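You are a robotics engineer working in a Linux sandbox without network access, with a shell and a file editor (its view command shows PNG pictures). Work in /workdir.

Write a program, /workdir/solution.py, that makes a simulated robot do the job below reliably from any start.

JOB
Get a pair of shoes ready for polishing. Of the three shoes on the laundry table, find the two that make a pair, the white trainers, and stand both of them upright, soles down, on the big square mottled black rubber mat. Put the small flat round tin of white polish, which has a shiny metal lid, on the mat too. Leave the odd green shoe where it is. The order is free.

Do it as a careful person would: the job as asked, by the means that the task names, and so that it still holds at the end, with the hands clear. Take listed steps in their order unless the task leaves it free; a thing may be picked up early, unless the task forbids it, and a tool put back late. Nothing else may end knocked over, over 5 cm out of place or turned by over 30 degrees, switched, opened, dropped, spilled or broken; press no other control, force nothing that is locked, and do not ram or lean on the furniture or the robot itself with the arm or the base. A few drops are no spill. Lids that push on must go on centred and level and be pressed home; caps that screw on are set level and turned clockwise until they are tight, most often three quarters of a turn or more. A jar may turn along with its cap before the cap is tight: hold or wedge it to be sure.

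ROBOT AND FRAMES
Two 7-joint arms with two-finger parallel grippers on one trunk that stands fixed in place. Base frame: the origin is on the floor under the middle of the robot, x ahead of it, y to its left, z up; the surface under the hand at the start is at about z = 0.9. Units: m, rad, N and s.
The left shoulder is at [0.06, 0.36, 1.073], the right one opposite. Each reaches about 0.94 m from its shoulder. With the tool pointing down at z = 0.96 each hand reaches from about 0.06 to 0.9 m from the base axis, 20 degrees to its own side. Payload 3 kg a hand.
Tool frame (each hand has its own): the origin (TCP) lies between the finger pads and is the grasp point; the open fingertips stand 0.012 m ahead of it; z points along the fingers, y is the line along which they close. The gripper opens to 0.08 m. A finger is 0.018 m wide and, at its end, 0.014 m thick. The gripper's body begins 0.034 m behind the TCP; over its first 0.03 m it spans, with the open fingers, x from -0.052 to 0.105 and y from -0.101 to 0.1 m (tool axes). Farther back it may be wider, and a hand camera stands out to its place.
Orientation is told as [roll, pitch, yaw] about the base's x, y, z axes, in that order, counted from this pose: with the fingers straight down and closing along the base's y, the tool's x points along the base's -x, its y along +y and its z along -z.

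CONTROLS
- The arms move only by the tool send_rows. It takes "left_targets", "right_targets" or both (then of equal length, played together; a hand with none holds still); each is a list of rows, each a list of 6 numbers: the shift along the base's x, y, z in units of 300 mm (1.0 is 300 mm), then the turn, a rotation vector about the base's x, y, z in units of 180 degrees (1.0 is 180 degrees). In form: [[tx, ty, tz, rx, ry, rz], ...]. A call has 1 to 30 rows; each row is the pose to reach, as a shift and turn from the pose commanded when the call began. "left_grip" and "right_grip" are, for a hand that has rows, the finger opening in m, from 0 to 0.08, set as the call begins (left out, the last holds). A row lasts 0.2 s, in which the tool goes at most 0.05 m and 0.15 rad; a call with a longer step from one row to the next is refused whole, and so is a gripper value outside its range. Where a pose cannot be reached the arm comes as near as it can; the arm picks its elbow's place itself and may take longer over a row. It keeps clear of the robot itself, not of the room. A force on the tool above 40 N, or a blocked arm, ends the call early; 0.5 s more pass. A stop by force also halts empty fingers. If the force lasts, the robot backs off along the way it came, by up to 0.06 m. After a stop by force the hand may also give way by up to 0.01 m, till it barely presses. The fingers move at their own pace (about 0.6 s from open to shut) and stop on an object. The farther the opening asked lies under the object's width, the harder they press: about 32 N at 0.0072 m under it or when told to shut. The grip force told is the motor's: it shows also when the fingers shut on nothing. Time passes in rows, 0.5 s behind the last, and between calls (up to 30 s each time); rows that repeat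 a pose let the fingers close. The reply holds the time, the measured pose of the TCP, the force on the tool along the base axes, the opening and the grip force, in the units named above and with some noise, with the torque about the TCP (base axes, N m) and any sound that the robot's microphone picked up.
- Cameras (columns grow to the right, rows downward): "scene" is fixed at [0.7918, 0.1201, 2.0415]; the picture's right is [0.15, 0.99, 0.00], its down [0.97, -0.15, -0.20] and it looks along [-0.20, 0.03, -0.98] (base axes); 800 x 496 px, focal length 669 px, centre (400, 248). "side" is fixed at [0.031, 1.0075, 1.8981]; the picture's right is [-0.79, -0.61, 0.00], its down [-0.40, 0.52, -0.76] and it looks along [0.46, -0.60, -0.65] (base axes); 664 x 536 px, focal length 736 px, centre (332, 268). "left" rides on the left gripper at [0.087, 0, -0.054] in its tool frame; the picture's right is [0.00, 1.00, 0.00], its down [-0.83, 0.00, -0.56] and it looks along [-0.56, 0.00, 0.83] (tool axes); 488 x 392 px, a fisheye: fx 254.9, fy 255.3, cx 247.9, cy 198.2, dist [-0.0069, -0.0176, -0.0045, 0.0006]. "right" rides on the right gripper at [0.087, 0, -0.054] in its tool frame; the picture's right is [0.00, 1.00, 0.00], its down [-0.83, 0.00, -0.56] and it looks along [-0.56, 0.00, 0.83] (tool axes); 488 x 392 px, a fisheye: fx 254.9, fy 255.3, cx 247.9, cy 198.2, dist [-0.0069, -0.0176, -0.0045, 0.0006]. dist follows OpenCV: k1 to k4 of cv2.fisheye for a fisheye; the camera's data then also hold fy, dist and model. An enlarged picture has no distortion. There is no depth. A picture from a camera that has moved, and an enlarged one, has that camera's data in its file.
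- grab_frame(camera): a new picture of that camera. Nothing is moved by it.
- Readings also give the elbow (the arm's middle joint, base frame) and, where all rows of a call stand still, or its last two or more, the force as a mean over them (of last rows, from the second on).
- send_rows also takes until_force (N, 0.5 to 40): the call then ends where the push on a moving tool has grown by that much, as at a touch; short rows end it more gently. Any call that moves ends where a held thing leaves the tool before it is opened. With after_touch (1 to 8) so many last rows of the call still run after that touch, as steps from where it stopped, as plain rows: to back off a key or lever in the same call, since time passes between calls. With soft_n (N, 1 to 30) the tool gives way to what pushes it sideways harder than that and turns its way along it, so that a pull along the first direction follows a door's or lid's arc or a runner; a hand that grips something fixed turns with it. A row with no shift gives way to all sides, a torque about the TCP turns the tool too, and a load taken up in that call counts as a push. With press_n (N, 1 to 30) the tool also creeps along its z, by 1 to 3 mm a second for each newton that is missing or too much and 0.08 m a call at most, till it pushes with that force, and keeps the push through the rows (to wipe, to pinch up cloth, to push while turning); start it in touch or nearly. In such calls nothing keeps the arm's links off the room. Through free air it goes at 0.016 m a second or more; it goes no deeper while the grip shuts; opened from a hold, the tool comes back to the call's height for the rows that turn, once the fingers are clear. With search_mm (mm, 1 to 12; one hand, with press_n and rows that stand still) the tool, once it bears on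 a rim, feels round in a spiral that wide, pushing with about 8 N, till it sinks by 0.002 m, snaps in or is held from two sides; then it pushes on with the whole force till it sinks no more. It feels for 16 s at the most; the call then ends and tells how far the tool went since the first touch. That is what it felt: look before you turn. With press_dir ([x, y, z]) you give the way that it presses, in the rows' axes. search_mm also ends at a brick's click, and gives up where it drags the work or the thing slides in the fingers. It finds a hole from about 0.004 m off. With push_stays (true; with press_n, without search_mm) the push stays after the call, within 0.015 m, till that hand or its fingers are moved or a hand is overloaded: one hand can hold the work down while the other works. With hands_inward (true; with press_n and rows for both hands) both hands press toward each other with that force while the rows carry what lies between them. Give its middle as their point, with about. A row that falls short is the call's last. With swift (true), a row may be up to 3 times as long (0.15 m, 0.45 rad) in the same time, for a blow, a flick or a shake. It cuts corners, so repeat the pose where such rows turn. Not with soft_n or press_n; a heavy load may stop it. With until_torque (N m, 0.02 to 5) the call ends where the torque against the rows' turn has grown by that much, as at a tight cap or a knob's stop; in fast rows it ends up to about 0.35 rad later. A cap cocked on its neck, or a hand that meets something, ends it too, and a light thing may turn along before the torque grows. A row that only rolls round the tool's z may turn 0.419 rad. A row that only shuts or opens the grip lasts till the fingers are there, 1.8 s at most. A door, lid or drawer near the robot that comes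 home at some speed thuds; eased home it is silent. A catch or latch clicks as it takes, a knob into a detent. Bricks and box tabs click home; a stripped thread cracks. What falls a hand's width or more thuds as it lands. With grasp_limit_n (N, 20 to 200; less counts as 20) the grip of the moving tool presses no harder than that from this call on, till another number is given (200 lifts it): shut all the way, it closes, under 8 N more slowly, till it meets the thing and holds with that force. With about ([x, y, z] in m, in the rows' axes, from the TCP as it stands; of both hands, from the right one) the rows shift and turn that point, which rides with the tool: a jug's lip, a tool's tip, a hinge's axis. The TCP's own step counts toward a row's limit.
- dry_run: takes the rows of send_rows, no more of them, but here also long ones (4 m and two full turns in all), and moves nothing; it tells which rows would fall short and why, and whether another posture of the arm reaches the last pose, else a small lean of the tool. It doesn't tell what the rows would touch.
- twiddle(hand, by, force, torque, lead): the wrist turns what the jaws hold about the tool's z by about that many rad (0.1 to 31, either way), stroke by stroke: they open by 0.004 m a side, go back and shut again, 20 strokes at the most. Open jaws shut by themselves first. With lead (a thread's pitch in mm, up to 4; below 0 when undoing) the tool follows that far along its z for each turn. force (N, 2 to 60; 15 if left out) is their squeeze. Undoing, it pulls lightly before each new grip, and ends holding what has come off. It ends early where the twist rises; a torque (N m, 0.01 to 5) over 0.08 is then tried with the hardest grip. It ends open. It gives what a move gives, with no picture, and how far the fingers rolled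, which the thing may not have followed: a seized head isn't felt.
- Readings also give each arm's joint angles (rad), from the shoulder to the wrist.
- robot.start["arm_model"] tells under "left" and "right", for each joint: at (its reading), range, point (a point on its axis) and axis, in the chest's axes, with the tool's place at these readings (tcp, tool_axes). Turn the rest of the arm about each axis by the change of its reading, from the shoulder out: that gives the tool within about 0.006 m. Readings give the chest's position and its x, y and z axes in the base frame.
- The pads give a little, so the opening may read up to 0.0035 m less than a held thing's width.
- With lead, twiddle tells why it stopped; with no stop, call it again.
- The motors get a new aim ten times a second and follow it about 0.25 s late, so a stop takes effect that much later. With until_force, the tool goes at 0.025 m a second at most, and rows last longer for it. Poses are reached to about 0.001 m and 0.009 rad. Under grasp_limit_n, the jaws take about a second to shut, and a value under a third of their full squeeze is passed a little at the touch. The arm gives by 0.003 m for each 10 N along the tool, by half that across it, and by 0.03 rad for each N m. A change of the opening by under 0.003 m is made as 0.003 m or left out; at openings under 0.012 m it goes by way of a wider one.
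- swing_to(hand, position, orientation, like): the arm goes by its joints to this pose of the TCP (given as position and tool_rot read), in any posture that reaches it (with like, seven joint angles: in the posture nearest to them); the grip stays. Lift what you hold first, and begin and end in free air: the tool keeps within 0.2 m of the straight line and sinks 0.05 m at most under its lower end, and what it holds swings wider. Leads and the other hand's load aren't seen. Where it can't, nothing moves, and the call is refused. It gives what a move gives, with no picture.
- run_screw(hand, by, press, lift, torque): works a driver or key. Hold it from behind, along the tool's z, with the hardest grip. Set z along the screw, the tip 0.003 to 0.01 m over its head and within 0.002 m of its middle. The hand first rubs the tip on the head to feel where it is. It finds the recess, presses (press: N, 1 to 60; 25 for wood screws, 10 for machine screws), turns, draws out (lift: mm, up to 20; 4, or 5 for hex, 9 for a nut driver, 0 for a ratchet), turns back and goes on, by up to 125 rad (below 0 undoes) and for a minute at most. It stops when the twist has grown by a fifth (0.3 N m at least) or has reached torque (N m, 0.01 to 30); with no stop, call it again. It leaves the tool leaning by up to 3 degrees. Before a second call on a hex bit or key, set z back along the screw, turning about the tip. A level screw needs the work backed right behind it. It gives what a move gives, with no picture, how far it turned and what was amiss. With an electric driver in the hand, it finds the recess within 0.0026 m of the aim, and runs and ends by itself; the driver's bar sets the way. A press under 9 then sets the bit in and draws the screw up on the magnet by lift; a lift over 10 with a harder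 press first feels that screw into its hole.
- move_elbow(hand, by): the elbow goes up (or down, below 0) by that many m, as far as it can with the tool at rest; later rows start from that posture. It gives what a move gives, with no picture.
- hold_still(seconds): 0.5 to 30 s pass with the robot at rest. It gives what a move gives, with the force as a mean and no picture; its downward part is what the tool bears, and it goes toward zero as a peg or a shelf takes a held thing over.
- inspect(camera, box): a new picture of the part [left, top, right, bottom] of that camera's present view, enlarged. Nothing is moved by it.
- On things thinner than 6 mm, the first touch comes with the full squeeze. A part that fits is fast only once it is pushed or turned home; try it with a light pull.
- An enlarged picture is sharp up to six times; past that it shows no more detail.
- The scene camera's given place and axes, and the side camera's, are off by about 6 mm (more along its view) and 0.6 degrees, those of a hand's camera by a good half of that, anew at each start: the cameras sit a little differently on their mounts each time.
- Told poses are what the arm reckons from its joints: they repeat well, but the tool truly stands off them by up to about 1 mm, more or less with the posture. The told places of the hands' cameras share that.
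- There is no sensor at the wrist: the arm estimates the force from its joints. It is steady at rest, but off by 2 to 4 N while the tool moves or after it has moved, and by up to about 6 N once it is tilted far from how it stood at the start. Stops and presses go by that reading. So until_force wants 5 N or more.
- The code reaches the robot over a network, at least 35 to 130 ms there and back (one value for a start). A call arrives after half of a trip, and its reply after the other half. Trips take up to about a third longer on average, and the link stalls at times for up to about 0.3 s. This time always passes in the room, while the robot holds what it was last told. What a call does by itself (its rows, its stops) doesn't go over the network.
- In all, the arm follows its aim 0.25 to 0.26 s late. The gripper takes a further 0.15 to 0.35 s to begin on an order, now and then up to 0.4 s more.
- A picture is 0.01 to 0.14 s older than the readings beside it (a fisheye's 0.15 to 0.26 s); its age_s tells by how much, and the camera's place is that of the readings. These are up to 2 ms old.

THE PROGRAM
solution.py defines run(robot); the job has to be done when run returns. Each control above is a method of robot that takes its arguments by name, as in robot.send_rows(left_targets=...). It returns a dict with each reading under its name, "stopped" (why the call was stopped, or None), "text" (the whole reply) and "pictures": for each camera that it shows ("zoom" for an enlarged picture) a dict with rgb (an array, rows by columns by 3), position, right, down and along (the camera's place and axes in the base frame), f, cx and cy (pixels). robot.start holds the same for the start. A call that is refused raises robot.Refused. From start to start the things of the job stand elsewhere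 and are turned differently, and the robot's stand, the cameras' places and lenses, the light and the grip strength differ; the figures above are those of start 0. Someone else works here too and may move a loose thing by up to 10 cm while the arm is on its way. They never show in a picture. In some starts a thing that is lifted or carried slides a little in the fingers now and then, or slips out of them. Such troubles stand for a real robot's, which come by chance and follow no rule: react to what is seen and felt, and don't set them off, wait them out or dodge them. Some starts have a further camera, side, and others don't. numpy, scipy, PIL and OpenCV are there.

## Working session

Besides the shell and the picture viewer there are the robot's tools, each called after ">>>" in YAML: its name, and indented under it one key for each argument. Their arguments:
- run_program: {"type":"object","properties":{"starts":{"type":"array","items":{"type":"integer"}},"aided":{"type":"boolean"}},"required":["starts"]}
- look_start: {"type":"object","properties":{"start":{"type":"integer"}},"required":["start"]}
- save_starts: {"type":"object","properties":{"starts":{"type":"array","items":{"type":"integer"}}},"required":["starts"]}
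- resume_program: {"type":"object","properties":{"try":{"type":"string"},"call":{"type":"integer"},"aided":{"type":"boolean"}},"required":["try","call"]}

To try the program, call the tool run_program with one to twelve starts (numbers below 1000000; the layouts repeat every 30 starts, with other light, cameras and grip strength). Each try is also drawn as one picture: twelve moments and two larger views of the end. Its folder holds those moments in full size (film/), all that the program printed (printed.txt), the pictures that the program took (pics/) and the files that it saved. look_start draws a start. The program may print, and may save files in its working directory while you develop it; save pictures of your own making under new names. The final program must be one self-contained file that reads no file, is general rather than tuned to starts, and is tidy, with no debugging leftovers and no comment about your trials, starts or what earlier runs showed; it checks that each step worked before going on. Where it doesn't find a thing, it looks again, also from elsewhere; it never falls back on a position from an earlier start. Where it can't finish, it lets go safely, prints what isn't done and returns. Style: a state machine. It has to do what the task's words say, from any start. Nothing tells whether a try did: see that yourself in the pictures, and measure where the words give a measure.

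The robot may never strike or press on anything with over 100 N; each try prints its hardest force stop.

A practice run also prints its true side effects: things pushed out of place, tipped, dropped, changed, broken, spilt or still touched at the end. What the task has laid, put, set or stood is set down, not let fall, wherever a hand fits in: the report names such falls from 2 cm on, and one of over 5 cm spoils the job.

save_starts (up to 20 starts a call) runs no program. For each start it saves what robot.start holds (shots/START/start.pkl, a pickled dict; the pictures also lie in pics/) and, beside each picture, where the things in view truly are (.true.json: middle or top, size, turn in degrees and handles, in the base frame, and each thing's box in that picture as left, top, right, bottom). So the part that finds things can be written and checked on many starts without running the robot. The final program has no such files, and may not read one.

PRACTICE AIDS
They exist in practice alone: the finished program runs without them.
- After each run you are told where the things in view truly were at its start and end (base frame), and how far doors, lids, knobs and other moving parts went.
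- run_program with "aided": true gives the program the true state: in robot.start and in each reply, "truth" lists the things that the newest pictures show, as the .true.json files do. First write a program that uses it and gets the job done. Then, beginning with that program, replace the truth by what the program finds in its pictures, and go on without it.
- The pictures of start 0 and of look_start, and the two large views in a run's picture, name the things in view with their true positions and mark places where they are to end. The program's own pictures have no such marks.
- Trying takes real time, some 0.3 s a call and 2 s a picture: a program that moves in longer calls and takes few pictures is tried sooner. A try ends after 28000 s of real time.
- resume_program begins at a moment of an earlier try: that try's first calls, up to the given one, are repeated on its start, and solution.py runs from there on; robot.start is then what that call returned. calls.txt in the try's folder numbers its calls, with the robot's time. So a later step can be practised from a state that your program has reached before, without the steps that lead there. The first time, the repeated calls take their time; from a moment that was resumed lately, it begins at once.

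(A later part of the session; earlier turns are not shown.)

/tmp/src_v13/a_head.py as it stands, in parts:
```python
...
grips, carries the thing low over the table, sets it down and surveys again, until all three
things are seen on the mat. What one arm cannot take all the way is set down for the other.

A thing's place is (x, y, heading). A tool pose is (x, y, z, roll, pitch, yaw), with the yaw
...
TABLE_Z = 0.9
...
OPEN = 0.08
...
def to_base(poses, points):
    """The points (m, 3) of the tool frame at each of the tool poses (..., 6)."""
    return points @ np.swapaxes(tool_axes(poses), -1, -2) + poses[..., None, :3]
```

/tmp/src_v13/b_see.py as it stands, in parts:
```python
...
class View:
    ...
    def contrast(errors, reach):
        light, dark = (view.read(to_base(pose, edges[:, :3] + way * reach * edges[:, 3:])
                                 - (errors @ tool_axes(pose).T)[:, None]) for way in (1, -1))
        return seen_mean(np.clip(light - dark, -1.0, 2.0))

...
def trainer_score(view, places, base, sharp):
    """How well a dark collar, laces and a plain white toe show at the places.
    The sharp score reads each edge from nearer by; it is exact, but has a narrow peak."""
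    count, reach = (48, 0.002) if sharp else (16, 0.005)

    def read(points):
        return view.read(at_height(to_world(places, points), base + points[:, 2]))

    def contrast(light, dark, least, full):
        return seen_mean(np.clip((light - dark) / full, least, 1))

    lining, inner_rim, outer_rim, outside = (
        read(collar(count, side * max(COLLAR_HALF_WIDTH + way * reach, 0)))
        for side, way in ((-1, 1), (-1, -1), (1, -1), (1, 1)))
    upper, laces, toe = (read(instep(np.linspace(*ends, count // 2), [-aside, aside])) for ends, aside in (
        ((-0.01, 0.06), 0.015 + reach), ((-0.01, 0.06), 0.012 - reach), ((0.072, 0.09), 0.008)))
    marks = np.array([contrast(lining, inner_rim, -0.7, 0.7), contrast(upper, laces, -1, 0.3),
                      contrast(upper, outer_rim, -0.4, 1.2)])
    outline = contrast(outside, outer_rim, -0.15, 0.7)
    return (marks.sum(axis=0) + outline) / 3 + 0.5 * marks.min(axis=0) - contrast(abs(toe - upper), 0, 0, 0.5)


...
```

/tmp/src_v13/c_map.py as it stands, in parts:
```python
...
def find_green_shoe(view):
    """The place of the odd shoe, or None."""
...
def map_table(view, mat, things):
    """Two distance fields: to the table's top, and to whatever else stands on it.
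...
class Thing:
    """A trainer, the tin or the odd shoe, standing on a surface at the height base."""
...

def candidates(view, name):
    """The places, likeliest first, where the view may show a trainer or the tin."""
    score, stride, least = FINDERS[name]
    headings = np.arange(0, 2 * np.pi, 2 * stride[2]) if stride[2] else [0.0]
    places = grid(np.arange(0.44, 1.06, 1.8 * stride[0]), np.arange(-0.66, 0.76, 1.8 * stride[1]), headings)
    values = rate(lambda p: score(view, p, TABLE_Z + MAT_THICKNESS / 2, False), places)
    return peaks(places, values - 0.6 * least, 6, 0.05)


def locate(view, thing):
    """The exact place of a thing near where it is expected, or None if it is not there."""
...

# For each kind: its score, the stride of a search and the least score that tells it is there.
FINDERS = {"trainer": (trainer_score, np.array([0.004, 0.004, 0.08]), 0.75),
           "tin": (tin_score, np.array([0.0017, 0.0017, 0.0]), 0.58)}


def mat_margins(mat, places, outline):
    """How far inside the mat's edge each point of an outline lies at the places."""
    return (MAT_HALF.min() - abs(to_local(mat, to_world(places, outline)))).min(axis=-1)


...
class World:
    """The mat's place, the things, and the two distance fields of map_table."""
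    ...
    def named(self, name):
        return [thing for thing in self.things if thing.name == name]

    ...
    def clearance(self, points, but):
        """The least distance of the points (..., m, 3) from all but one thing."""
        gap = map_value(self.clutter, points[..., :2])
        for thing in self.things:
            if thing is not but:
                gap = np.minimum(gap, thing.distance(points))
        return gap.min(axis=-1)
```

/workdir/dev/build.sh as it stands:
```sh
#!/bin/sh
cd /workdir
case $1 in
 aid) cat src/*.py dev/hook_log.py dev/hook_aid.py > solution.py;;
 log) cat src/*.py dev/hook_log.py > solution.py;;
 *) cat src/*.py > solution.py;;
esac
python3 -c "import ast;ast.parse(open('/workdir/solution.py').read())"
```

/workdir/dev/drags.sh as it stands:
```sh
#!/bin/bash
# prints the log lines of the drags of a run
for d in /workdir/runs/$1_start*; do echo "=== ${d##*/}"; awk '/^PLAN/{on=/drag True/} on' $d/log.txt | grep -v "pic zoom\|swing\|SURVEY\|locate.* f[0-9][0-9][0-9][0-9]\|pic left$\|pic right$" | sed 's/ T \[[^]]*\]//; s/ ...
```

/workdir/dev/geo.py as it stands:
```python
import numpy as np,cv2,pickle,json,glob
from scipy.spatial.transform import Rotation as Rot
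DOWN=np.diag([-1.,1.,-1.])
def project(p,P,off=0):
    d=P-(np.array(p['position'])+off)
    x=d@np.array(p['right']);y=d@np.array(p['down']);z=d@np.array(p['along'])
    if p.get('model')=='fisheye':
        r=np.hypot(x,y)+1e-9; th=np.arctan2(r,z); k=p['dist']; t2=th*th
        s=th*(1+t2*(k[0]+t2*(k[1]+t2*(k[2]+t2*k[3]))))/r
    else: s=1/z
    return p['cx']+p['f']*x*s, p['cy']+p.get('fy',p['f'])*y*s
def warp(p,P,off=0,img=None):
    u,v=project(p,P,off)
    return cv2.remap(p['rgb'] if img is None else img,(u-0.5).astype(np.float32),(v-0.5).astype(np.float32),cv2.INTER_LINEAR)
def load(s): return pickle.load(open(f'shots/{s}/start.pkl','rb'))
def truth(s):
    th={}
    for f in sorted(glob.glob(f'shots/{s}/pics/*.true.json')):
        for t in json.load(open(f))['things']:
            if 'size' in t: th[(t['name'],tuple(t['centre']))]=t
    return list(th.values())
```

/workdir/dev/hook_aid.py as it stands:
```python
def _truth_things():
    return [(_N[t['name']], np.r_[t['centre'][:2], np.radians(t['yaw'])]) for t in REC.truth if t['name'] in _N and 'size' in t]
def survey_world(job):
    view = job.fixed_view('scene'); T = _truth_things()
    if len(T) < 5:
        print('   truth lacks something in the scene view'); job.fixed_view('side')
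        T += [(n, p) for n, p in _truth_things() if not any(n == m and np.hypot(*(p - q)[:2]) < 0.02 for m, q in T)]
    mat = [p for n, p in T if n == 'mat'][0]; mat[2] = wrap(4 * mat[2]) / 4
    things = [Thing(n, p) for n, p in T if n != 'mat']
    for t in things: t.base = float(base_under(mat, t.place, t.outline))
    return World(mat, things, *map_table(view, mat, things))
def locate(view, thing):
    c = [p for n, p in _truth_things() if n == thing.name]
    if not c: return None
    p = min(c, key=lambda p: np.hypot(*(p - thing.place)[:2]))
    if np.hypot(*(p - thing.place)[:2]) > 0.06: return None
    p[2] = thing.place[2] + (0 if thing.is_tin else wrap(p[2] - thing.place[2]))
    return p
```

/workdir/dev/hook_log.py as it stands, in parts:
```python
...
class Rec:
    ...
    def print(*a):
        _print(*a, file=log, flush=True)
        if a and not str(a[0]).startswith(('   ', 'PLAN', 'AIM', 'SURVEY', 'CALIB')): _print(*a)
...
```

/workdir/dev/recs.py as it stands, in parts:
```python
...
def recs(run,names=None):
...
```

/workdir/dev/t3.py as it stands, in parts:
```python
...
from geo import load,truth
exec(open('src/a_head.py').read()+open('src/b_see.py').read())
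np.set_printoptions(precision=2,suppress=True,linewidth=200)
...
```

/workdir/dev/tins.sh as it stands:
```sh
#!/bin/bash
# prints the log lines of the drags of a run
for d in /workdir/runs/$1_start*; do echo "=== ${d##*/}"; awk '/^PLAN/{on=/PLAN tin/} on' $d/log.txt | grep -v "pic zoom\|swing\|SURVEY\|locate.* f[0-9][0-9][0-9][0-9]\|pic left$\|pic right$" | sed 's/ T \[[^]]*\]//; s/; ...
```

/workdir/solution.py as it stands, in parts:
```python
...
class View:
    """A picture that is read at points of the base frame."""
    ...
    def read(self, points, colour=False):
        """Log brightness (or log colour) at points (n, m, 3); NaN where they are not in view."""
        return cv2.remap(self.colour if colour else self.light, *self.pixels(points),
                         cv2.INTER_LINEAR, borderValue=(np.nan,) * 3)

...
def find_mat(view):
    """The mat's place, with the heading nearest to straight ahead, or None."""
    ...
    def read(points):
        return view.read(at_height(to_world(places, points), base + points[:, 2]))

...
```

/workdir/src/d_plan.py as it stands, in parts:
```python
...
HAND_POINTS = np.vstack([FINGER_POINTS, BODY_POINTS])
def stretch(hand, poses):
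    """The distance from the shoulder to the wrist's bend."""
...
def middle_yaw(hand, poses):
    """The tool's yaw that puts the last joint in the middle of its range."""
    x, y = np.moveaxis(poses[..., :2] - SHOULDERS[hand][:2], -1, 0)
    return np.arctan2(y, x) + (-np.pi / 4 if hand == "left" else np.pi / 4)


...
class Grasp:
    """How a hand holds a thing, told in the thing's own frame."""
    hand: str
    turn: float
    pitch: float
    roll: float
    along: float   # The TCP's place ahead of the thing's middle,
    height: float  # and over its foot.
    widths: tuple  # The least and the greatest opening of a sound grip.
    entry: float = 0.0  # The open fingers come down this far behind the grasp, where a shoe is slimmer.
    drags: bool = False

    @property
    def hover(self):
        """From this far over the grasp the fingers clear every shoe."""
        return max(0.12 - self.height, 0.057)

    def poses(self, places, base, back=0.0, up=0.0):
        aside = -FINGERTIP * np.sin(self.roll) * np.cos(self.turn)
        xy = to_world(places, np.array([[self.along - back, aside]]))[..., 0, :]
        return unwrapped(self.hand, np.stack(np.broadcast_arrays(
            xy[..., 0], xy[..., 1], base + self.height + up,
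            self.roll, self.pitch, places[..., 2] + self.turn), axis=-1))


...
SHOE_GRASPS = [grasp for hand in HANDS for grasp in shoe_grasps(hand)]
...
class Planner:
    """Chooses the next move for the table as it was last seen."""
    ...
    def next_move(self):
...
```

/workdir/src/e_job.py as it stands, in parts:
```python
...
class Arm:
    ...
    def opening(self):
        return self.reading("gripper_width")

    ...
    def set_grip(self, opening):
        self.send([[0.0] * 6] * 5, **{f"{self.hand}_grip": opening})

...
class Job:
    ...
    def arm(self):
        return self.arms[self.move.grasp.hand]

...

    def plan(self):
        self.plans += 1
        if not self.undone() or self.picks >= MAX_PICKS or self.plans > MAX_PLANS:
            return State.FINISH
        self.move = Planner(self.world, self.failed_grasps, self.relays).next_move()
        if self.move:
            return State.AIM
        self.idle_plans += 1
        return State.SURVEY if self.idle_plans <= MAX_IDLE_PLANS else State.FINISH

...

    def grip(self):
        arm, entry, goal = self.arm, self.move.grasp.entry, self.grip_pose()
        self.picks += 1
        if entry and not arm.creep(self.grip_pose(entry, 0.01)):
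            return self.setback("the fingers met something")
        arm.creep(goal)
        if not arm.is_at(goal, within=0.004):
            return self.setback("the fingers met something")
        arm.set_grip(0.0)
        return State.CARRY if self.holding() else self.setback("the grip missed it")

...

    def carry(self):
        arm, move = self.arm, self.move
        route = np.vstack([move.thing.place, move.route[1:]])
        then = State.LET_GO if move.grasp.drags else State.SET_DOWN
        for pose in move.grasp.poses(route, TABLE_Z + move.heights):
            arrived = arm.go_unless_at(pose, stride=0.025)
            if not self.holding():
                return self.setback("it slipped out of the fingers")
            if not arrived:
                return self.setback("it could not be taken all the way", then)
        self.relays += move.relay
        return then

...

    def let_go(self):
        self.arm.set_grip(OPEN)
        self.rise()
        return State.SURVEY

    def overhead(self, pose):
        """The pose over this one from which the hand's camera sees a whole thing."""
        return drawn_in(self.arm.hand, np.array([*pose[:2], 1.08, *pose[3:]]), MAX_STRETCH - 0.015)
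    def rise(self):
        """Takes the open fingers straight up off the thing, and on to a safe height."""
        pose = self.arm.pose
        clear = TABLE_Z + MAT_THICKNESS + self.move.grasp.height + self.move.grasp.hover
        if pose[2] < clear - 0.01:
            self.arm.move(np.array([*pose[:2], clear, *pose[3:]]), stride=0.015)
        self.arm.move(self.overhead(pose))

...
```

>>> run_program:
  starts: [8,1,19]
  aided: true

```text
start 8: the program ran to its end; ended at 230 s after 127 calls; force stops 0; side effects: none; picture: runs/020_start8/film.png
truly, at the start (base frame, m): white polish tin middle [0.529, 0.659, 0.912], turned 171.0 degrees; rubber mat middle [0.69, -0.175, 0.904], turned 0.0 degrees; trainer middle [0.607, 0.183, 0.945], turned 102.0 degrees; trainer middle [0.779, 0.37, 0.945], turned -106.0 degrees; garden clog middle [0.635, 0.555, 0.945], turned 93.0 degrees
truly, at the end (base frame, m): white polish tin middle [0.582, -0.041, 0.92], turned 96.0 degrees; rubber mat middle [0.69, -0.175, 0.904], turned 0.0 degrees; trainer middle [0.689, -0.299, 0.953], turned 180.0 degrees; trainer middle [0.645, -0.171, 0.953], turned 1.0 degrees; garden clog middle [0.635, 0.555, 0.945], turned 93.0 degrees; kitchen scale tare button middle [0.552, -0.605, 0.919], slid to -0.0 (shut 0.0, open 0.002); kitchen scale middle [0.638, -0.55, 0.909], turned -90.0 degrees
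truly, parts that move: kitchen scale tare button slides from 0 (shut) to 2 (open) mm: -0 at the start, -0 to -0 on the way, -0 at the end; iron heat dial turns from 0 (shut) to 270 (open) degrees: 0 at the start, 0 to 0 on the way, 0 at the end
trainer: it is not seen where it was
Both trainers and the tin are on the mat.

start 1: the program ran to its end; ended at 279 s after 151 calls; force stops 0; side effects: none; picture: runs/020_start1/film.png
truly, at the start (base frame, m): white polish tin middle [0.753, 0.521, 0.912], turned 90.0 degrees; rubber mat middle [0.701, -0.222, 0.904], turned 3.0 degrees; trainer middle [0.617, 0.18, 0.945], turned 90.0 degrees; trainer middle [0.775, 0.21, 0.945], turned 67.0 degrees; garden clog middle [0.942, 0.517, 0.945], turned 0.0 degrees; softener salt tub middle [1.008, -0.15, 0.96], turned 0.0 degrees; measuring beaker middle [1.045, -0.32, 0.975], turned 0.0 degrees
truly, at the end (base frame, m): white polish tin middle [0.548, -0.095, 0.92], turned 49.0 degrees; rubber mat middle [0.701, -0.222, 0.904], turned 3.0 degrees; trainer middle [0.704, -0.348, 0.953], turned 4.0 degrees; trainer middle [0.696, -0.197, 0.953], turned -2.0 degrees; garden clog middle [0.942, 0.517, 0.945], turned 0.0 degrees; kitchen scale tare button middle [0.552, -0.705, 0.919], slid to -0.0 (shut 0.0, open 0.002); kitchen scale middle [0.638, -0.65, 0.909], turned -90.0 degrees
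truly, parts that move: kitchen scale tare button slides from 0 (shut) to 2 (open) mm: -0 at the start, -0 to -0 on the way, -0 at the end; spray bottle trigger turns from 0 (shut) to 20 (open) degrees: -0 at the start, -0 to -0 on the way, -0 at the end; iron heat dial turns from 0 (shut) to 270 (open) degrees: 0 at the start, 0 to 0 on the way, 0 at the end
trainer: it slipped out of the fingers
tin: it slipped out of the fingers
tin: it slipped out of the fingers
Both trainers and the tin are on the mat.

start 19: the program ran to its end; ended at 157 s after 86 calls; force stops 0; side effects: none; picture: runs/020_start19/film.png
truly, at the start (base frame, m): white polish tin middle [0.687, 0.297, 0.912], turned 9.0 degrees; rubber mat middle [0.69, -0.156, 0.904], turned 0.0 degrees; trainer middle [0.575, 0.199, 0.945], turned 85.0 degrees; trainer middle [0.799, 0.185, 0.945], turned -175.0 degrees; garden clog middle [0.816, 0.547, 0.945], turned 127.0 degrees; kitchen scale middle [0.638, -0.55, 0.909], turned -90.0 degrees
truly, at the end (base frame, m): white polish tin middle [0.572, -0.022, 0.92], turned -21.0 degrees; rubber mat middle [0.69, -0.156, 0.904], turned 0.0 degrees; trainer middle [0.695, -0.283, 0.953], turned 0.0 degrees; trainer middle [0.668, -0.143, 0.953], turned -179.0 degrees; garden clog middle [0.816, 0.547, 0.945], turned 127.0 degrees; kitchen scale tare button middle [0.552, -0.605, 0.919], slid to -0.0 (shut 0.0, open 0.002); kitchen scale middle [0.638, -0.55, 0.909], turned -90.0 degrees
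truly, parts that move: kitchen scale tare button slides from 0 (shut) to 2 (open) mm: -0 at the start, -0 to -0 on the way, -0 at the end; iron heat dial turns from 0 (shut) to 270 (open) degrees: 0 at the start, 0 to 0 on the way, 0 at the end
Both trainers and the tin are on the mat.
```

```bash
cd /workdir; sed 's/drag True/PLAN tin/' dev/drags.sh > dev/tins.sh; bash dev/tins.sh 020; wc -l /tmp/p0.txt /tmp/p1.txt; grep -h FAIL /tmp/p0.txt /tmp/p1.txt | cut -c1-200
```

```text
=== 020_start1
PLAN tin left turn 0 p 0.60 r 0.00 drag False h 0.04 relay False cost 5.5 [0.753 0.524 3.403] [0.74  0.524 3.403] [0.74  0.524 3.403] [ 0.551 -0.092  2.668]
   locate tin f255 [0.754 0.523 3.403] 0.97 <1,2,0> 
   locate tin f255 [0.755 0.522 3.403] 0.96 <2,1,0> 
AIM [0.755 0.522 3.403] <2,1,0> GRIP
   #92 t=167.4 left [0.7546, 0.5223, 0.9314] [0.0, 0.599, -2.881] w 0.08 F [-0.2, 2.0, -1.0] 
   #93 t=169.0 left [0.7553, 0.5219, 0.9183] [0.002, 0.607, -2.875] w 0.08 F [-0.3, 0.5, -0.3] 
   #94 t=171.0 left [0.7556, 0.5223, 0.918] [0.002, 0.607, -2.877] w 0.0687 F [-0.8, 0.4, -1.6] 
   #95 t=172.1 left [0.755, 0.5224, 0.9586] [0.0, 0.593, -2.876] w 0.0687 F [-0.2, 0.9, -1.9] 
   #96 t=172.9 left [0.7405, 0.5239, 0.9582] [0.002, 0.607, -2.877] w 0.0687 F [-1.0, 3.4, -2.6] 
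   #97 t=175.9 left [0.6669, 0.2845, 0.9593] [-0.002, 0.599, 3.117] w 0.0 F [-1.6, 2.2, -1.8] stopped in row 11 (left hand): the held thing left the tool
tin: it slipped out of the fingers
   #103 pic scene tin[0.684 0.35  0.912]75.0/0
PLAN tin left turn 0 p 0.40 r 0.00 drag False h 0.04 relay False cost 4.3 [0.682 0.352 3.403] [0.617 0.13  3.167] [0.617 0.13  3.167] [ 0.551 -0.092  2.93 ]
   locate tin f255 [0.684 0.352 3.403] 0.89 <0,2,0> 
   locate tin f255 [0.686 0.351 3.403] 0.88 <2,1,0> 
AIM [0.686 0.351 3.403] <2,1,0> GRIP
   #115 t=209.3 left [0.6865, 0.3509, 0.932] [0.002, 0.396, -2.88] w 0.0795 F [-0.7, 2.0, -2.1] 
   #116 t=210.9 left [0.6861, 0.351, 0.9179] [-0.004, 0.403, -2.88] w 0.0795 F [-0.4, 2.1, -1.7] 
   #117 t=212.9 left [0.6862, 0.351, 0.918] [-0.002, 0.403, -2.88] w 0.0716 F [-0.4, 2.2, -1.7] 
   #118 t=214.1 left [0.6855, 0.3515, 0.9569] [0.003, 0.399, -2.871] w 0.0615 F [-0.9, 2.3, -2.5] stopped in row 2 (left hand): the held thing left the tool
tin: it slipped out of the fingers
   #124 pic scene tin[0.684 0.35  0.912]76.0/0
PLAN tin left turn 0 p 0.40 r 0.00 drag False h 0.04 relay False cost 6.1 [0.683 0.352 3.403] [0.58  0.018 2.932] [0.58  0.018 2.932] [ 0.551 -0.094  2.932]
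   locate tin f255 [0.685 0.352 3.403] 0.87 <1,2,-0> 
   locate tin f255 [0.687 0.351 3.403] 0.88 <3,1,-0> 
AIM [0.687 0.351 3.403] <3,1,-0> GRIP
   #136 t=248.2 left [0.6865, 0.3512, 0.9325] [0.0, 0.401, -2.874] w 0.08 F [-0.6, 1.3, -4.4] 
   #137 t=250.0 left [0.6864, 0.3513, 0.9169] [0.0, 0.401, -2.885] w 0.08 F [-1.3, 1.7, -3.3] 
   #138 t=252.0 left [0.6864, 0.3513, 0.9169] [0.0, 0.401, -2.885] w 0.0713 F [-0.9, 1.8, -3.3] 
   #139 t=253.1 left [0.6866, 0.3513, 0.9573] [-0.002, 0.401, -2.876] w 0.0713 F [0.1, 1.7, -5.1] 
   #140 t=257.4 left [0.5804, 0.0177, 0.9571] [0.002, 0.4, 2.931] w 0.0713 F [-2.7, 1.3, -2.5] 
   #141 t=259.8 left [0.5503, -0.094, 0.9579] [0.0, 0.4, 2.931] w 0.0713 F [-3.3, 2.5, -4.5] 
   #142 t=263.1 left [0.5501, -0.0949, 0.925] [0.0, 0.4, 2.931] w 0.0713 F [-2.2, 0.8, -0.4] stopped in row 14 (left hand): TOUCH
   #148 pic scene tin[ 0.548 -0.095  0.92 ]49.0/0
Both trainers and the tin are on the mat.
=== 020_start19
PLAN tin left turn 0 p 0.40 r 0.00 drag False h 0.04 relay False cost 3.4 [0.689 0.294 3.142] [0.629 0.136 2.88 ] [0.629 0.136 2.88 ] [ 0.57  -0.022  2.618]
   locate tin f255 [0.688 0.297 3.142] 0.73 <1,0,0> 
   locate tin f255 [0.685 0.297 3.142] 0.77 <-2,0,0> 
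AIM [0.685 0.297 3.142] <-2,0,0> GRIP
   #71 t=129.1 left [0.6848, 0.297, 0.9325] [-0.001, 0.396, -3.142] w 0.08 F [0.6, -0.3, 0.4] 
   #72 t=130.8 left [0.685, 0.2973, 0.9173] [-0.001, 0.396, -3.14] w 0.08 F [0.1, 0.6, -0.3] 
   #73 t=133.0 left [0.685, 0.2971, 0.9172] [0.002, 0.401, -3.14] w 0.0708 F [-0.3, 0.0, 0.0] 
   #74 t=134.1 left [0.6843, 0.2966, 0.9572] [0.002, 0.401, -3.14] w 0.0708 F [0.0, -1.7, -0.9] 
   #75 t=136.1 left [0.6301, 0.1357, 0.9573] [-0.009, 0.398, 2.873] w 0.0708 F [0.7, 1.1, 0.2] 
   #76 t=138.0 left [0.5702, -0.0213, 0.9577] [0.005, 0.401, 2.625] w 0.0706 F [1.8, 0.8, -1.7] 
   #77 t=141.1 left [0.5698, -0.0214, 0.9253] [0.005, 0.403, 2.625] w 0.0708 F [-4.4, 3.3, 7.9] stopped in row 13 (left hand): TOUCH
   #83 pic scene tin[ 0.572 -0.022  0.92 ]-21.0/0
Both trainers and the tin are on the mat.
=== 020_start8
PLAN tin left turn 0 p 0.60 r 0.00 drag False h 0.125 relay False cost 17.4 [0.527 0.651 3.665] [0.54  0.478 3.665] [0.54  0.478 3.665] [ 0.584 -0.041  2.362]
   locate tin f255 [0.531 0.661 3.665] 0.89 <2,2,0> 
   locate tin f255 [0.531 0.661 3.665] 0.93 <2,2,0> 
AIM [0.531 0.661 3.665] <2,2,0> GRIP
   #111 t=197.5 left [0.5306, 0.6612, 0.931] [0.0, 0.6, -2.622] w 0.0797 F [-1.2, -0.8, 0.8] 
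   #112 t=199.0 left [0.5301, 0.6606, 0.9181] [0.0, 0.6, -2.623] w 0.0797 F [-2.4, -0.3, 0.8] 
   #113 t=200.8 left [0.5306, 0.6604, 0.9182] [0.0, 0.6, -2.616] w 0.0692 F [-2.6, 0.4, -0.2] 
   #114 t=202.6 left [0.5303, 0.6611, 1.0437] [0.0, 0.6, -2.616] w 0.0692 F [-2.3, -0.3, -1.0] 
   #115 t=204.7 left [0.5399, 0.4776, 1.0436] [0.0, 0.602, -2.622] w 0.0692 F [-1.0, 0.0, -1.0] 
   #116 t=206.1 left [0.5402, 0.4784, 0.9585] [0.0, 0.602, -2.622] w 0.0692 F [-2.5, 0.8, -0.4] 
   #117 t=210.8 left [0.5837, -0.0425, 0.9593] [0.005, 0.599, 2.369] w 0.0692 F [-2.2, -0.8, -0.9] 
   #118 t=214.1 left [0.5836, -0.0421, 0.9262] [0.003, 0.599, 2.369] w 0.0692 F [-3.2, 1.3, 2.1] stopped in row 14 (left hand): TOUCH
   #124 pic scene tin[ 0.582 -0.041  0.92 ]96.0/0
Both trainers and the tin are on the mat.
  41 /tmp/p0.txt
  42 /tmp/p1.txt
  83 total
10 10 FAIL trr2 til1 9s tin[ 0.59  -0.138  3.665] trainer[ 0.69  -0.398  3.142] trainer[ 0.875  0.073 -1.895] odd shoe[ 0.633  0.452 -2.023]
30 10 FAIL trr2 til1 11s tin[ 0.59  -0.138  5.236] trainer[ 0.69  -0.398  0.   ] trainer[ 0.913  0.109 -1.97 ] odd shoe[0.63  0.446 0.502]
```

```bash
cd /workdir; for i in $(seq 55); do pgrep -f t23.py >/dev/null || break; sleep 10; done; wc -l /tmp/p0.txt /tmp/p1.txt; grep -h FAIL /tmp/p0.txt /tmp/p1.txt | cut -c1-200; echo drags $(cat /tmp/p0.txt /tmp/p1.txt | grep -c 'DR') high $(cat /tmp/p0.txt /tmp/p1.txt | grep -c 'H[0-9]')
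```

```text
 100 /tmp/p0.txt
 100 /tmp/p1.txt
 200 total
10 10 FAIL trr2 til1 9s tin[ 0.59  -0.138  3.665] trainer[ 0.69  -0.398  3.142] trainer[ 0.875  0.073 -1.895] odd shoe[ 0.633  0.452 -2.023]
30 10 FAIL trr2 til1 11s tin[ 0.59  -0.138  5.236] trainer[ 0.69  -0.398  0.   ] trainer[ 0.913  0.109 -1.97 ] odd shoe[0.63  0.446 0.502]
drags 19 high 12
```

```bash
cd /workdir/dev; cat > t28.py <<'E'
from data import *
W=pickle.load(open('/tmp/worlds.pkl','rb'))
for seed in (10,30):
    s,start,end=pickle.load(open(f'/tmp/fail_{seed}.pkl','rb'))
    w=World(); w.mat,th,w.table,w.clutter=W[s]; w.things=[Thing(n,p) for n,p in end]; t=w.things[2]; P=Planner(w,[],0); R=[]
    for g in SHOE_GRASPS:
        low=np.stack([g.poses(t.place,TABLE_Z),g.poses(t.place,TABLE_Z,g.entry)]); up=low+[0,0,g.hover,0,0,0]
        R.append((stretch(g.hand,up).max(),abs(up[0,5]-middle_yaw(g.hand,up[0])),w.clearance(to_base(low,HAND_POINTS),t).min(),g.hand,g.turn,g.pitch,g.roll,g.along))
    print(seed,mat_margins(w.mat,t.place,t.outline).max())
    for r in sorted(R)[:8]: print('  ',np.round(r[:3],3),r[3:])
E
OMP_NUM_THREADS=1 python3 t28.py
```

```text
10 -0.01261065140862802
   [0.706 3.137 0.058] ('right', 0, np.float64(0.48), np.float64(0.33), 0.045)
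   [0.718 0.875 0.062] ('left', 0, np.float64(0.48), np.float64(0.33), -0.09)
   [0.719 3.136 0.046] ('right', 0, np.float64(0.48), np.float64(0.22), 0.045)
   [0.721 0.875 0.047] ('left', 0, np.float64(0.24), np.float64(0.33), -0.09)
   [0.724 0.875 0.038] ('left', 0, np.float64(0.0), np.float64(0.33), -0.09)
   [0.724 2.267 0.038] ('left', 3.141592653589793, np.float64(0.0), np.float64(-0.33), -0.09)
   [0.729 0.875 0.028] ('left', 0, np.float64(-0.24), np.float64(0.33), -0.09)
   [0.729 2.267 0.028] ('left', 3.141592653589793, np.float64(0.24), np.float64(-0.33), -0.09)
30 -0.05087620629350695
   [0.739 2.294 0.054] ('left', 3.141592653589793, np.float64(-0.24), np.float64(-0.33), 0.045)
   [0.74  0.848 0.047] ('left', 0, np.float64(0.48), np.float64(0.33), 0.045)
   [0.745 0.998 0.012] ('left', 0, np.float64(0.48), np.float64(0.33), -0.09)
   [ 0.753  0.998 -0.003] ('left', 0, np.float64(0.24), np.float64(0.33), -0.09)
   [0.753 3.052 0.047] ('right', 0, np.float64(0.48), np.float64(0.33), 0.045)
   [ 0.762  2.143 -0.015] ('left', 3.141592653589793, np.float64(0.0), np.float64(-0.33), -0.09)
   [ 0.762  0.998 -0.015] ('left', 0, np.float64(0.0), np.float64(0.33), -0.09)
   [0.762 2.294 0.049] ('left', 3.141592653589793, np.float64(-0.24), np.float64(-0.22), 0.045)
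```

```bash
cd /workdir; python3 - <<'E'
p='src/c_map.py'; s=open(p).read()
blk='''# For each kind: its score, the stride of a search and the least score that tells it is there.
FINDERS = {"trainer": (trainer_score, np.array([0.004, 0.004, 0.08]), 0.75),
           "tin": (tin_score, np.array([0.0017, 0.0017, 0.0]), 0.58)}


'''
s=s.replace(blk,''); s=s.replace('def candidates(view, name):',blk+'def candidates(view, name):'); open(p,'w').write(s)
p='src/d_plan.py'; s=open(p).read()
s=s.replace('''    along: float   # The TCP's place ahead of the thing's middle,
    height: float  # and over its foot.
    widths: tuple  # The least and the greatest opening of a sound grip.
    entry: float = 0.0  # The open fingers come down this far behind the grasp, where a shoe is slimmer.
''','''    along: float        # The TCP's place ahead of the thing's middle,
    height: float       # and over its foot.
    widths: tuple       # The least and the greatest opening of a sound grip.
    entry: float = 0.0  # The open fingers come down this far behind it, where a shoe is slimmer.
''')
open(p,'w').write(s)
p='src/e_job.py'; s=open(p).read()
s=s.replace('''    def let_go(self):
        self.arm.set_grip(OPEN)
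        self.rise()
''','''    def let_go(self):
        """Opens the fingers, once more if they stopped short, and takes the hand away."""
        self.arm.set_grip(OPEN)
        if self.arm.opening < OPEN - 0.003:
            self.arm.set_grip(OPEN)
        self.rise()
''')
s=s.replace('''    def plan(self):
''','''    def plan(self):
        """Ends the job if the last survey showed it done; else chooses a move, or looks again."""
''')
s=s.replace('''    def grip(self):
''','''    def grip(self):
        """Feels its way round the thing, shuts the fingers and checks their opening."""
''')
s=s.replace('''    def carry(self):
''','''    def carry(self):
        """Takes the thing along its route and checks the grip after each leg."""
''')
open(p,'w').write(s)
p='src/a_head.py'; s=open(p).read()
s=s.replace('''things are seen on the mat. What one arm cannot take all the way is set down for the other.
''','''things are seen on the mat. What one arm cannot take all the way is set down for the other, and
a trainer that is too far off to be lifted is first dragged nearer.
''')
open(p,'w').write(s)
E
dev/build.sh; wc -l solution.py; awk 'length>108{print FILENAME": "FNR": "length}' solution.py; python3 -m pyflakes solution.py 2>&1 | head; grep -n -i "open(\|pickle\|truth\|imwrite\|start [0-9]\|run [0-9]" solution.py
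cd dev; cat > t29.py <<'E'
from data import *
import warnings; warnings.simplefilter('error')
W=pickle.load(open('/tmp/worlds.pkl','rb'))
def world(s):
    w=World(); w.mat,th,w.table,w.clutter=W[s]; w.things=[Thing(n,p.copy()) for n,p in th]; return w
w=world(0); w.clutter=w.clutter*0-0.1; print('all clutter',Planner(w,[],0).next_move())
w=world(0); w.table=w.table*0+0.1; print('no table',Planner(w,[],0).next_move() is not None)
w=world(0); w.things=[]; print('no things',Planner(w,[],0).next_move())
w=world(0); w.things=w.named('tin'); print('tin only',Planner(w,[],0).next_move().cost)
w=world(0); w.mat=np.array([1.2,0,0.]); print('mat away',Planner(w,[],0).next_move())
d=next(recs('/workdir/runs/020_start8',['scene']))
for fill in (0,128,255):
    p=dict(d['pic']); p['rgb']=np.full_like(p['rgb'],fill); v=View(p)
    print(fill,find_mat(v),find_green_shoe(v),candidates(v,'tin'),candidates(v,'trainer'),locate(v,Thing('tin',np.array([.6,.3,0]))),[a.shape for a in map_table(v,W[0][0],[])])
E
OMP_NUM_THREADS=1 python3 t29.py
```

```text
1125 solution.py
solution.py: 243: 110
python3.13: No module named pyflakes
all clutter None
no table True
no things None
tin only 1.0504284840006957
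mat away None
0 None None [] [] None [(238, 438), (238, 438)]
128 None None [] [] None [(238, 438), (238, 438)]
255 None None [] [] None [(238, 438), (238, 438)]Exception ignored in: <_io.FileIO name='/tmp/worlds.pkl' mode='rb' closefd=True>
Traceback (most recent call last):
  File "/workdir/dev/t29.py", line 3, in <module>
    W=pickle.load(open('/tmp/worlds.pkl','rb'))
ResourceWarning: unclosed file <_io.BufferedReader name='/tmp/worlds.pkl'>
Exception ignored in: <_io.FileIO name='/workdir/runs/020_start8/rec_004_scene.pkl' mode='rb' closefd=True>
Traceback (most recent call last):
  File "/workdir/dev/recs.py", line 10, in recs
    d=pickle.load(open(r,'rb'))
ResourceWarning: unclosed file <_io.BufferedReader name='/workdir/runs/020_start8/rec_004_scene.pkl'>
```

```bash
cd /workdir; python3 - <<'E'
p='src/b_see.py'; s=open(p).read()
s=s.replace('''    return (marks.sum(axis=0) + outline) / 3 + 0.5 * marks.min(axis=0) - contrast(abs(toe - upper), 0, 0, 0.5)
''','''    blotched_toe = contrast(abs(toe - upper), 0, 0, 0.5)
    return (marks.sum(axis=0) + outline) / 3 + 0.5 * marks.min(axis=0) - blotched_toe
''')
open(p,'w').write(s)
E
dev/build.sh; python3 - <<'E'
import ast,re
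s=open('/workdir/solution.py').read(); t=ast.parse(s)
names={n.name for n in ast.walk(t) if isinstance(n,(ast.FunctionDef,ast.ClassDef))}|{n.id for n in ast.walk(t) if isinstance(n,ast.Name) and isinstance(n.ctx,ast.Store)}|{n.attr for n in ast.walk(t) if isinstance(n,ast.Attribute) and isinstance(n.ctx,ast.Store)}
print([n for n in names if len(re.findall(r'\b'+n+r'\b',s))<2])
E
md5sum solution.py; cp solution.py /tmp/solution_v21.py
```

```text
['plan', 'carry', 'let_go', 'set_down', 'aim', 'finish']
f95f8d8ead5c5399e4e3e360de2e268c  solution.py
```

>>> run_program:
  starts: [20,21,22,23,24,25,26,27,28,29]
  aided: false

```text
start 20: the program ran to its end; ended at 171 s after 86 calls; force stops 0; side effects: none; picture: runs/021_start20/film.png
truly, at the start (base frame, m): white polish tin middle [0.59, 0.507, 0.912], turned -89.0 degrees; rubber mat middle [0.69, -0.096, 0.904], turned 0.0 degrees; trainer middle [0.562, 0.279, 0.945], turned 113.0 degrees; trainer middle [0.777, 0.361, 0.945], turned -114.0 degrees; garden clog middle [0.797, 0.623, 0.945], turned -151.0 degrees; measuring beaker middle [0.998, -0.186, 0.975], turned 0.0 degrees; softener salt tub middle [1.008, -0.05, 0.96], turned 0.0 degrees
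truly, at the end (base frame, m): white polish tin middle [0.585, 0.035, 0.92], turned -88.0 degrees; rubber mat middle [0.69, -0.096, 0.904], turned 0.0 degrees; trainer middle [0.686, -0.221, 0.953], turned -179.0 degrees; trainer middle [0.694, -0.094, 0.953], turned -1.0 degrees; garden clog middle [0.797, 0.623, 0.945], turned -151.0 degrees; kitchen scale tare button middle [0.552, -0.605, 0.919], slid to -0.0 (shut 0.0, open 0.002); kitchen scale middle [0.638, -0.55, 0.909], turned -90.0 degrees
truly, parts that move: kitchen scale tare button slides from 0 (shut) to 2 (open) mm: -0 at the start, -0 to -0 on the way, -0 at the end; iron heat dial turns from 0 (shut) to 270 (open) degrees: 0 at the start, 0 to 0 on the way, 0 at the end; spray bottle trigger turns from 0 (shut) to 20 (open) degrees: -0 at the start, -0 to -0 on the way, -0 at the end
Both trainers and the tin are on the mat.

start 21: the program ran to its end; ended at 186 s after 102 calls; force stops 0; side effects: none; picture: runs/021_start21/film.png
truly, at the start (base frame, m): white polish tin middle [0.548, 0.548, 0.912], turned -26.0 degrees; rubber mat middle [0.666, -0.164, 0.904], turned -92.0 degrees; trainer middle [0.545, 0.209, 0.945], turned -97.0 degrees; trainer middle [0.691, 0.435, 0.945], turned 78.0 degrees; garden clog middle [0.9, 0.468, 0.945], turned -91.0 degrees
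truly, at the end (base frame, m): white polish tin middle [0.57, -0.026, 0.92], turned -28.0 degrees; rubber mat middle [0.666, -0.164, 0.904], turned -92.0 degrees; trainer middle [0.657, -0.286, 0.953], turned 175.0 degrees; trainer middle [0.647, -0.156, 0.953], turned -1.0 degrees; garden clog middle [0.9, 0.468, 0.945], turned -91.0 degrees; kitchen scale tare button middle [0.552, -0.605, 0.919], slid to -0.0 (shut 0.0, open 0.002); kitchen scale middle [0.638, -0.55, 0.909], turned -90.0 degrees
truly, parts that move: kitchen scale tare button slides from 0 (shut) to 2 (open) mm: -0 at the start, -0 to -0 on the way, -0 at the end; iron heat dial turns from 0 (shut) to 270 (open) degrees: 0 at the start, 0 to 0 on the way, 0 at the end
trainer: it is not seen where it was
Both trainers and the tin are on the mat.

start 22: the program ran to its end; ended at 164 s after 83 calls; force stops 0; side effects: none; picture: runs/021_start22/film.png
truly, at the start (base frame, m): white polish tin middle [0.738, 0.389, 0.912], turned 59.0 degrees; rubber mat middle [0.664, -0.227, 0.904], turned -102.0 degrees; trainer middle [0.608, 0.18, 0.945], turned 90.0 degrees; trainer middle [0.839, 0.24, 0.945], turned 172.0 degrees; garden clog middle [0.754, 0.54, 0.945], turned -175.0 degrees
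truly, at the end (base frame, m): white polish tin middle [0.595, -0.073, 0.92], turned -89.0 degrees; rubber mat middle [0.664, -0.227, 0.904], turned -103.0 degrees; trainer middle [0.638, -0.35, 0.953], turned 168.0 degrees; trainer middle [0.643, -0.219, 0.953], turned 167.0 degrees; garden clog middle [0.754, 0.54, 0.945], turned -175.0 degrees; kitchen scale tare button middle [0.552, -0.705, 0.919], slid to -0.0 (shut 0.0, open 0.002); kitchen scale middle [0.638, -0.65, 0.909], turned -90.0 degrees
truly, parts that move: kitchen scale tare button slides from 0 (shut) to 2 (open) mm: -0 at the start, -0 to -0 on the way, -0 at the end; iron heat dial turns from 0 (shut) to 270 (open) degrees: 0 at the start, 0 to 0 on the way, 0 at the end; spray bottle trigger turns from 0 (shut) to 20 (open) degrees: -0 at the start, -0 to -0 on the way, -0 at the end
Both trainers and the tin are on the mat.

start 23: the program ran to its end; ended at 275 s after 149 calls; force stops 0; side effects: none; picture: runs/021_start23/film.png
truly, at the start (base frame, m): white polish tin middle [0.531, 0.596, 0.912], turned 116.0 degrees; rubber mat middle [0.69, -0.1, 0.904], turned 0.0 degrees; trainer middle [0.551, 0.339, 0.945], turned -81.0 degrees; trainer middle [0.823, 0.261, 0.945], turned 101.0 degrees; garden clog middle [0.789, 0.535, 0.945], turned 166.0 degrees
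truly, at the end (base frame, m): white polish tin middle [0.553, 0.032, 0.92], turned 114.0 degrees; rubber mat middle [0.69, -0.1, 0.904], turned 0.0 degrees; trainer middle [0.693, -0.076, 0.953], turned 1.0 degrees; trainer middle [0.648, -0.204, 0.953], turned -175.0 degrees; garden clog middle [0.789, 0.535, 0.945], turned 166.0 degrees; kitchen scale tare button middle [0.552, -0.605, 0.919], slid to -0.0 (shut 0.0, open 0.002); kitchen scale middle [0.638, -0.55, 0.909], turned -90.0 degrees
truly, parts that move: kitchen scale tare button slides from 0 (shut) to 2 (open) mm: -0 at the start, -0 to -0 on the way, -0 at the end; spray bottle trigger turns from 0 (shut) to 20 (open) degrees: -0 at the start, -0 to -0 on the way, -0 at the end; tumble dryer start button slides from 0 (shut) to 2 (open) mm: -0 at the start, -0 to -0 on the way, -0 at the end; tumble dryer power button slides from 0 (shut) to 2 (open) mm: -0 at the start, -0 to -0 on the way, -0 at the end
tin: the grip missed it
tin: it slipped out of the fingers
tin: it slipped out of the fingers
Both trainers and the tin are on the mat.

start 24: the program ran to its end; ended at 159 s after 85 calls; force stops 0; side effects: none; picture: runs/021_start24/film.png
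truly, at the start (base frame, m): white polish tin middle [0.553, 0.608, 0.912], turned -119.0 degrees; rubber mat middle [0.663, -0.063, 0.904], turned 10.0 degrees; trainer middle [0.542, 0.344, 0.945], turned -79.0 degrees; trainer middle [0.715, 0.369, 0.945], turned -98.0 degrees; garden clog middle [0.805, 0.638, 0.945], turned 21.0 degrees
truly, at the end (base frame, m): white polish tin middle [0.542, 0.051, 0.92], turned -122.0 degrees; rubber mat middle [0.663, -0.063, 0.904], turned 10.0 degrees; trainer middle [0.665, -0.057, 0.953], turned 11.0 degrees; trainer middle [0.646, -0.192, 0.953], turned -169.0 degrees; garden clog middle [0.805, 0.638, 0.945], turned 21.0 degrees; kitchen scale tare button middle [0.552, -0.605, 0.919], slid to -0.0 (shut 0.0, open 0.002); kitchen scale middle [0.638, -0.55, 0.909], turned -90.0 degrees
truly, parts that move: kitchen scale tare button slides from 0 (shut) to 2 (open) mm: -0 at the start, -0 to -0 on the way, -0 at the end; spray bottle trigger turns from 0 (shut) to 20 (open) degrees: -0 at the start, -0 to -0 on the way, -0 at the end; tumble dryer start button slides from 0 (shut) to 2 (open) mm: -0 at the start, -0 to -0 on the way, -0 at the end; tumble dryer power button slides from 0 (shut) to 2 (open) mm: -0 at the start, -0 to -0 on the way, -0 at the end
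Both trainers and the tin are on the mat.

start 25: the program ran to its end; ended at 232 s after 129 calls; force stops 0; side effects: none; picture: runs/021_start25/film.png
truly, at the start (base frame, m): white polish tin middle [0.604, 0.465, 0.912], turned -115.0 degrees; rubber mat middle [0.697, -0.18, 0.904], turned 0.0 degrees; trainer middle [0.61, 0.187, 0.945], turned 97.0 degrees; trainer middle [0.802, 0.335, 0.945], turned -72.0 degrees; garden clog middle [0.923, 0.558, 0.945], turned 175.0 degrees
truly, at the end (base frame, m): white polish tin middle [0.601, -0.049, 0.92], turned -124.0 degrees; rubber mat middle [0.697, -0.18, 0.904], turned 0.0 degrees; trainer middle [0.698, -0.304, 0.953], turned 180.0 degrees; trainer middle [0.653, -0.172, 0.953], turned -180.0 degrees; garden clog middle [0.923, 0.558, 0.945], turned 175.0 degrees
truly, parts that move: kitchen scale tare button slides from 0 (shut) to 2 (open) mm: -0 at the start, -0 to -0 on the way, -0 at the end; iron heat dial turns from 0 (shut) to 270 (open) degrees: 0 at the start, 0 to 0 on the way, 0 at the end; spray bottle trigger turns from 0 (shut) to 20 (open) degrees: -0 at the start, -0 to -0 on the way, -0 at the end
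tin: it slipped out of the fingers
tin: it slipped out of the fingers
Both trainers and the tin are on the mat.

start 26: the program ran to its end; ended at 359 s after 194 calls; force stops 0; side effects: none; picture: runs/021_start26/film.png
truly, at the start (base frame, m): white polish tin middle [0.696, 0.382, 0.912], turned 33.0 degrees; rubber mat middle [0.69, -0.227, 0.904], turned 0.0 degrees; trainer middle [0.548, 0.273, 0.945], turned -106.0 degrees; trainer middle [0.818, 0.125, 0.945], turned -38.0 degrees; garden clog middle [0.737, 0.551, 0.945], turned -177.0 degrees; spray bottle trigger middle [1.038, 0.287, 1.125], turned to -0.0 degrees (shut 0.0, open 20.0)
truly, at the end (base frame, m): white polish tin middle [0.59, -0.091, 0.92], turned -2.0 degrees; rubber mat middle [0.69, -0.227, 0.904], turned 0.0 degrees; trainer middle [0.689, -0.35, 0.953], turned 180.0 degrees; trainer middle [0.689, -0.221, 0.953], turned 0.0 degrees; garden clog middle [0.737, 0.551, 0.945], turned -177.0 degrees; kitchen scale tare button middle [0.552, -0.655, 0.919], slid to -0.0 (shut 0.0, open 0.002); kitchen scale middle [0.638, -0.6, 0.909], turned -90.0 degrees
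truly, parts that move: spray bottle trigger turns from 0 (shut) to 20 (open) degrees: -0 at the start, -0 to -0 on the way, -0 at the end; kitchen scale tare button slides from 0 (shut) to 2 (open) mm: -0 at the start, -0 to -0 on the way, -0 at the end; iron heat dial turns from 0 (shut) to 270 (open) degrees: 0 at the start, 0 to 0 on the way, 0 at the end
trainer: it is not seen where it was
trainer: it slipped out of the fingers
tin: it slipped out of the fingers
Both trainers and the tin are on the mat.

start 27: the program ran to its end; ended at 157 s after 85 calls; force stops 0; side effects: none; picture: runs/021_start27/film.png
truly, at the start (base frame, m): white polish tin middle [0.668, 0.455, 0.912], turned 59.0 degrees; rubber mat middle [0.647, -0.13, 0.904], turned 0.0 degrees; trainer middle [0.527, 0.28, 0.945], turned 90.0 degrees; trainer middle [0.742, 0.252, 0.945], turned 41.0 degrees; garden clog middle [0.817, 0.534, 0.945], turned 78.0 degrees; measuring beaker middle [0.955, -0.22, 0.975], turned 0.0 degrees
truly, at the end (base frame, m): white polish tin middle [0.549, 0.003, 0.92], turned 44.0 degrees; rubber mat middle [0.647, -0.13, 0.904], turned 0.0 degrees; trainer middle [0.647, -0.133, 0.953], turned 1.0 degrees; trainer middle [0.626, -0.255, 0.953], turned 0.0 degrees; garden clog middle [0.817, 0.534, 0.945], turned 78.0 degrees; kitchen scale tare button middle [0.552, -0.605, 0.919], slid to -0.0 (shut 0.0, open 0.002); kitchen scale middle [0.638, -0.55, 0.909], turned -90.0 degrees
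truly, parts that move: kitchen scale tare button slides from 0 (shut) to 2 (open) mm: -0 at the start, -0 to -0 on the way, -0 at the end
Both trainers and the tin are on the mat.

start 28: the program ran to its end; ended at 244 s after 132 calls; force stops 0; side effects: none; picture: runs/021_start28/film.png
truly, at the start (base frame, m): white polish tin middle [0.549, 0.509, 0.912], turned 78.0 degrees; rubber mat middle [0.73, -0.18, 0.904], turned 0.0 degrees; trainer middle [0.602, 0.182, 0.945], turned -66.0 degrees; trainer middle [0.825, 0.359, 0.945], turned -71.0 degrees; garden clog middle [0.753, 0.593, 0.945], turned 16.0 degrees
truly, at the end (base frame, m): white polish tin middle [0.628, -0.058, 0.92], turned 89.0 degrees; rubber mat middle [0.73, -0.18, 0.904], turned 0.0 degrees; trainer middle [0.728, -0.303, 0.953], turned 0.0 degrees; trainer middle [0.734, -0.19, 0.953], turned 1.0 degrees; garden clog middle [0.753, 0.593, 0.945], turned 16.0 degrees; kitchen scale tare button middle [0.552, -0.655, 0.919], slid to -0.0 (shut 0.0, open 0.002); kitchen scale middle [0.638, -0.6, 0.909], turned -90.0 degrees
truly, parts that move: kitchen scale tare button slides from 0 (shut) to 2 (open) mm: -0 at the start, -0 to -0 on the way, -0 at the end; iron heat dial turns from 0 (shut) to 270 (open) degrees: 0 at the start, 0 to 0 on the way, 0 at the end; spray bottle trigger turns from 0 (shut) to 20 (open) degrees: -0 at the start, -0 to -0 on the way, -0 at the end; tumble dryer start button slides from 0 (shut) to 2 (open) mm: -0 at the start, -0 to -0 on the way, -0 at the end
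tin: it slipped out of the fingers
Both trainers and the tin are on the mat.

start 29: the program ran to its end; ended at 305 s after 172 calls; force stops 0; side effects: none; picture: runs/021_start29/film.png
truly, at the start (base frame, m): white polish tin middle [0.553, 0.399, 0.912], turned -116.0 degrees; rubber mat middle [0.716, -0.194, 0.904], turned -178.0 degrees; trainer middle [0.617, 0.18, 0.945], turned 90.0 degrees; trainer middle [0.752, 0.171, 0.945], turned -88.0 degrees; garden clog middle [0.769, 0.448, 0.945], turned 34.0 degrees; softener salt tub middle [1.008, -0.15, 0.96], turned 0.0 degrees
truly, at the end (base frame, m): white polish tin middle [0.588, -0.065, 0.92], turned 135.0 degrees; rubber mat middle [0.716, -0.194, 0.904], turned -177.0 degrees; trainer middle [0.72, -0.319, 0.953], turned 2.0 degrees; trainer middle [0.672, -0.178, 0.953], turned -177.0 degrees; garden clog middle [0.769, 0.448, 0.945], turned 34.0 degrees; kitchen scale tare button middle [0.552, -0.705, 0.919], slid to -0.0 (shut 0.0, open 0.002); kitchen scale middle [0.638, -0.65, 0.909], turned -90.0 degrees
truly, parts that move: kitchen scale tare button slides from 0 (shut) to 2 (open) mm: -0 at the start, -0 to -0 on the way, -0 at the end; iron heat dial turns from 0 (shut) to 270 (open) degrees: 0 at the start, 0 to 0 on the way, 0 at the end; tumble dryer start button slides from 0 (shut) to 2 (open) mm: -0 at the start, -0 to -0 on the way, -0 at the end
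trainer: it slipped out of the fingers
tin: it slipped out of the fingers
tin: it slipped out of the fingers
tin: it slipped out of the fingers
Both trainers and the tin are on the mat.
```

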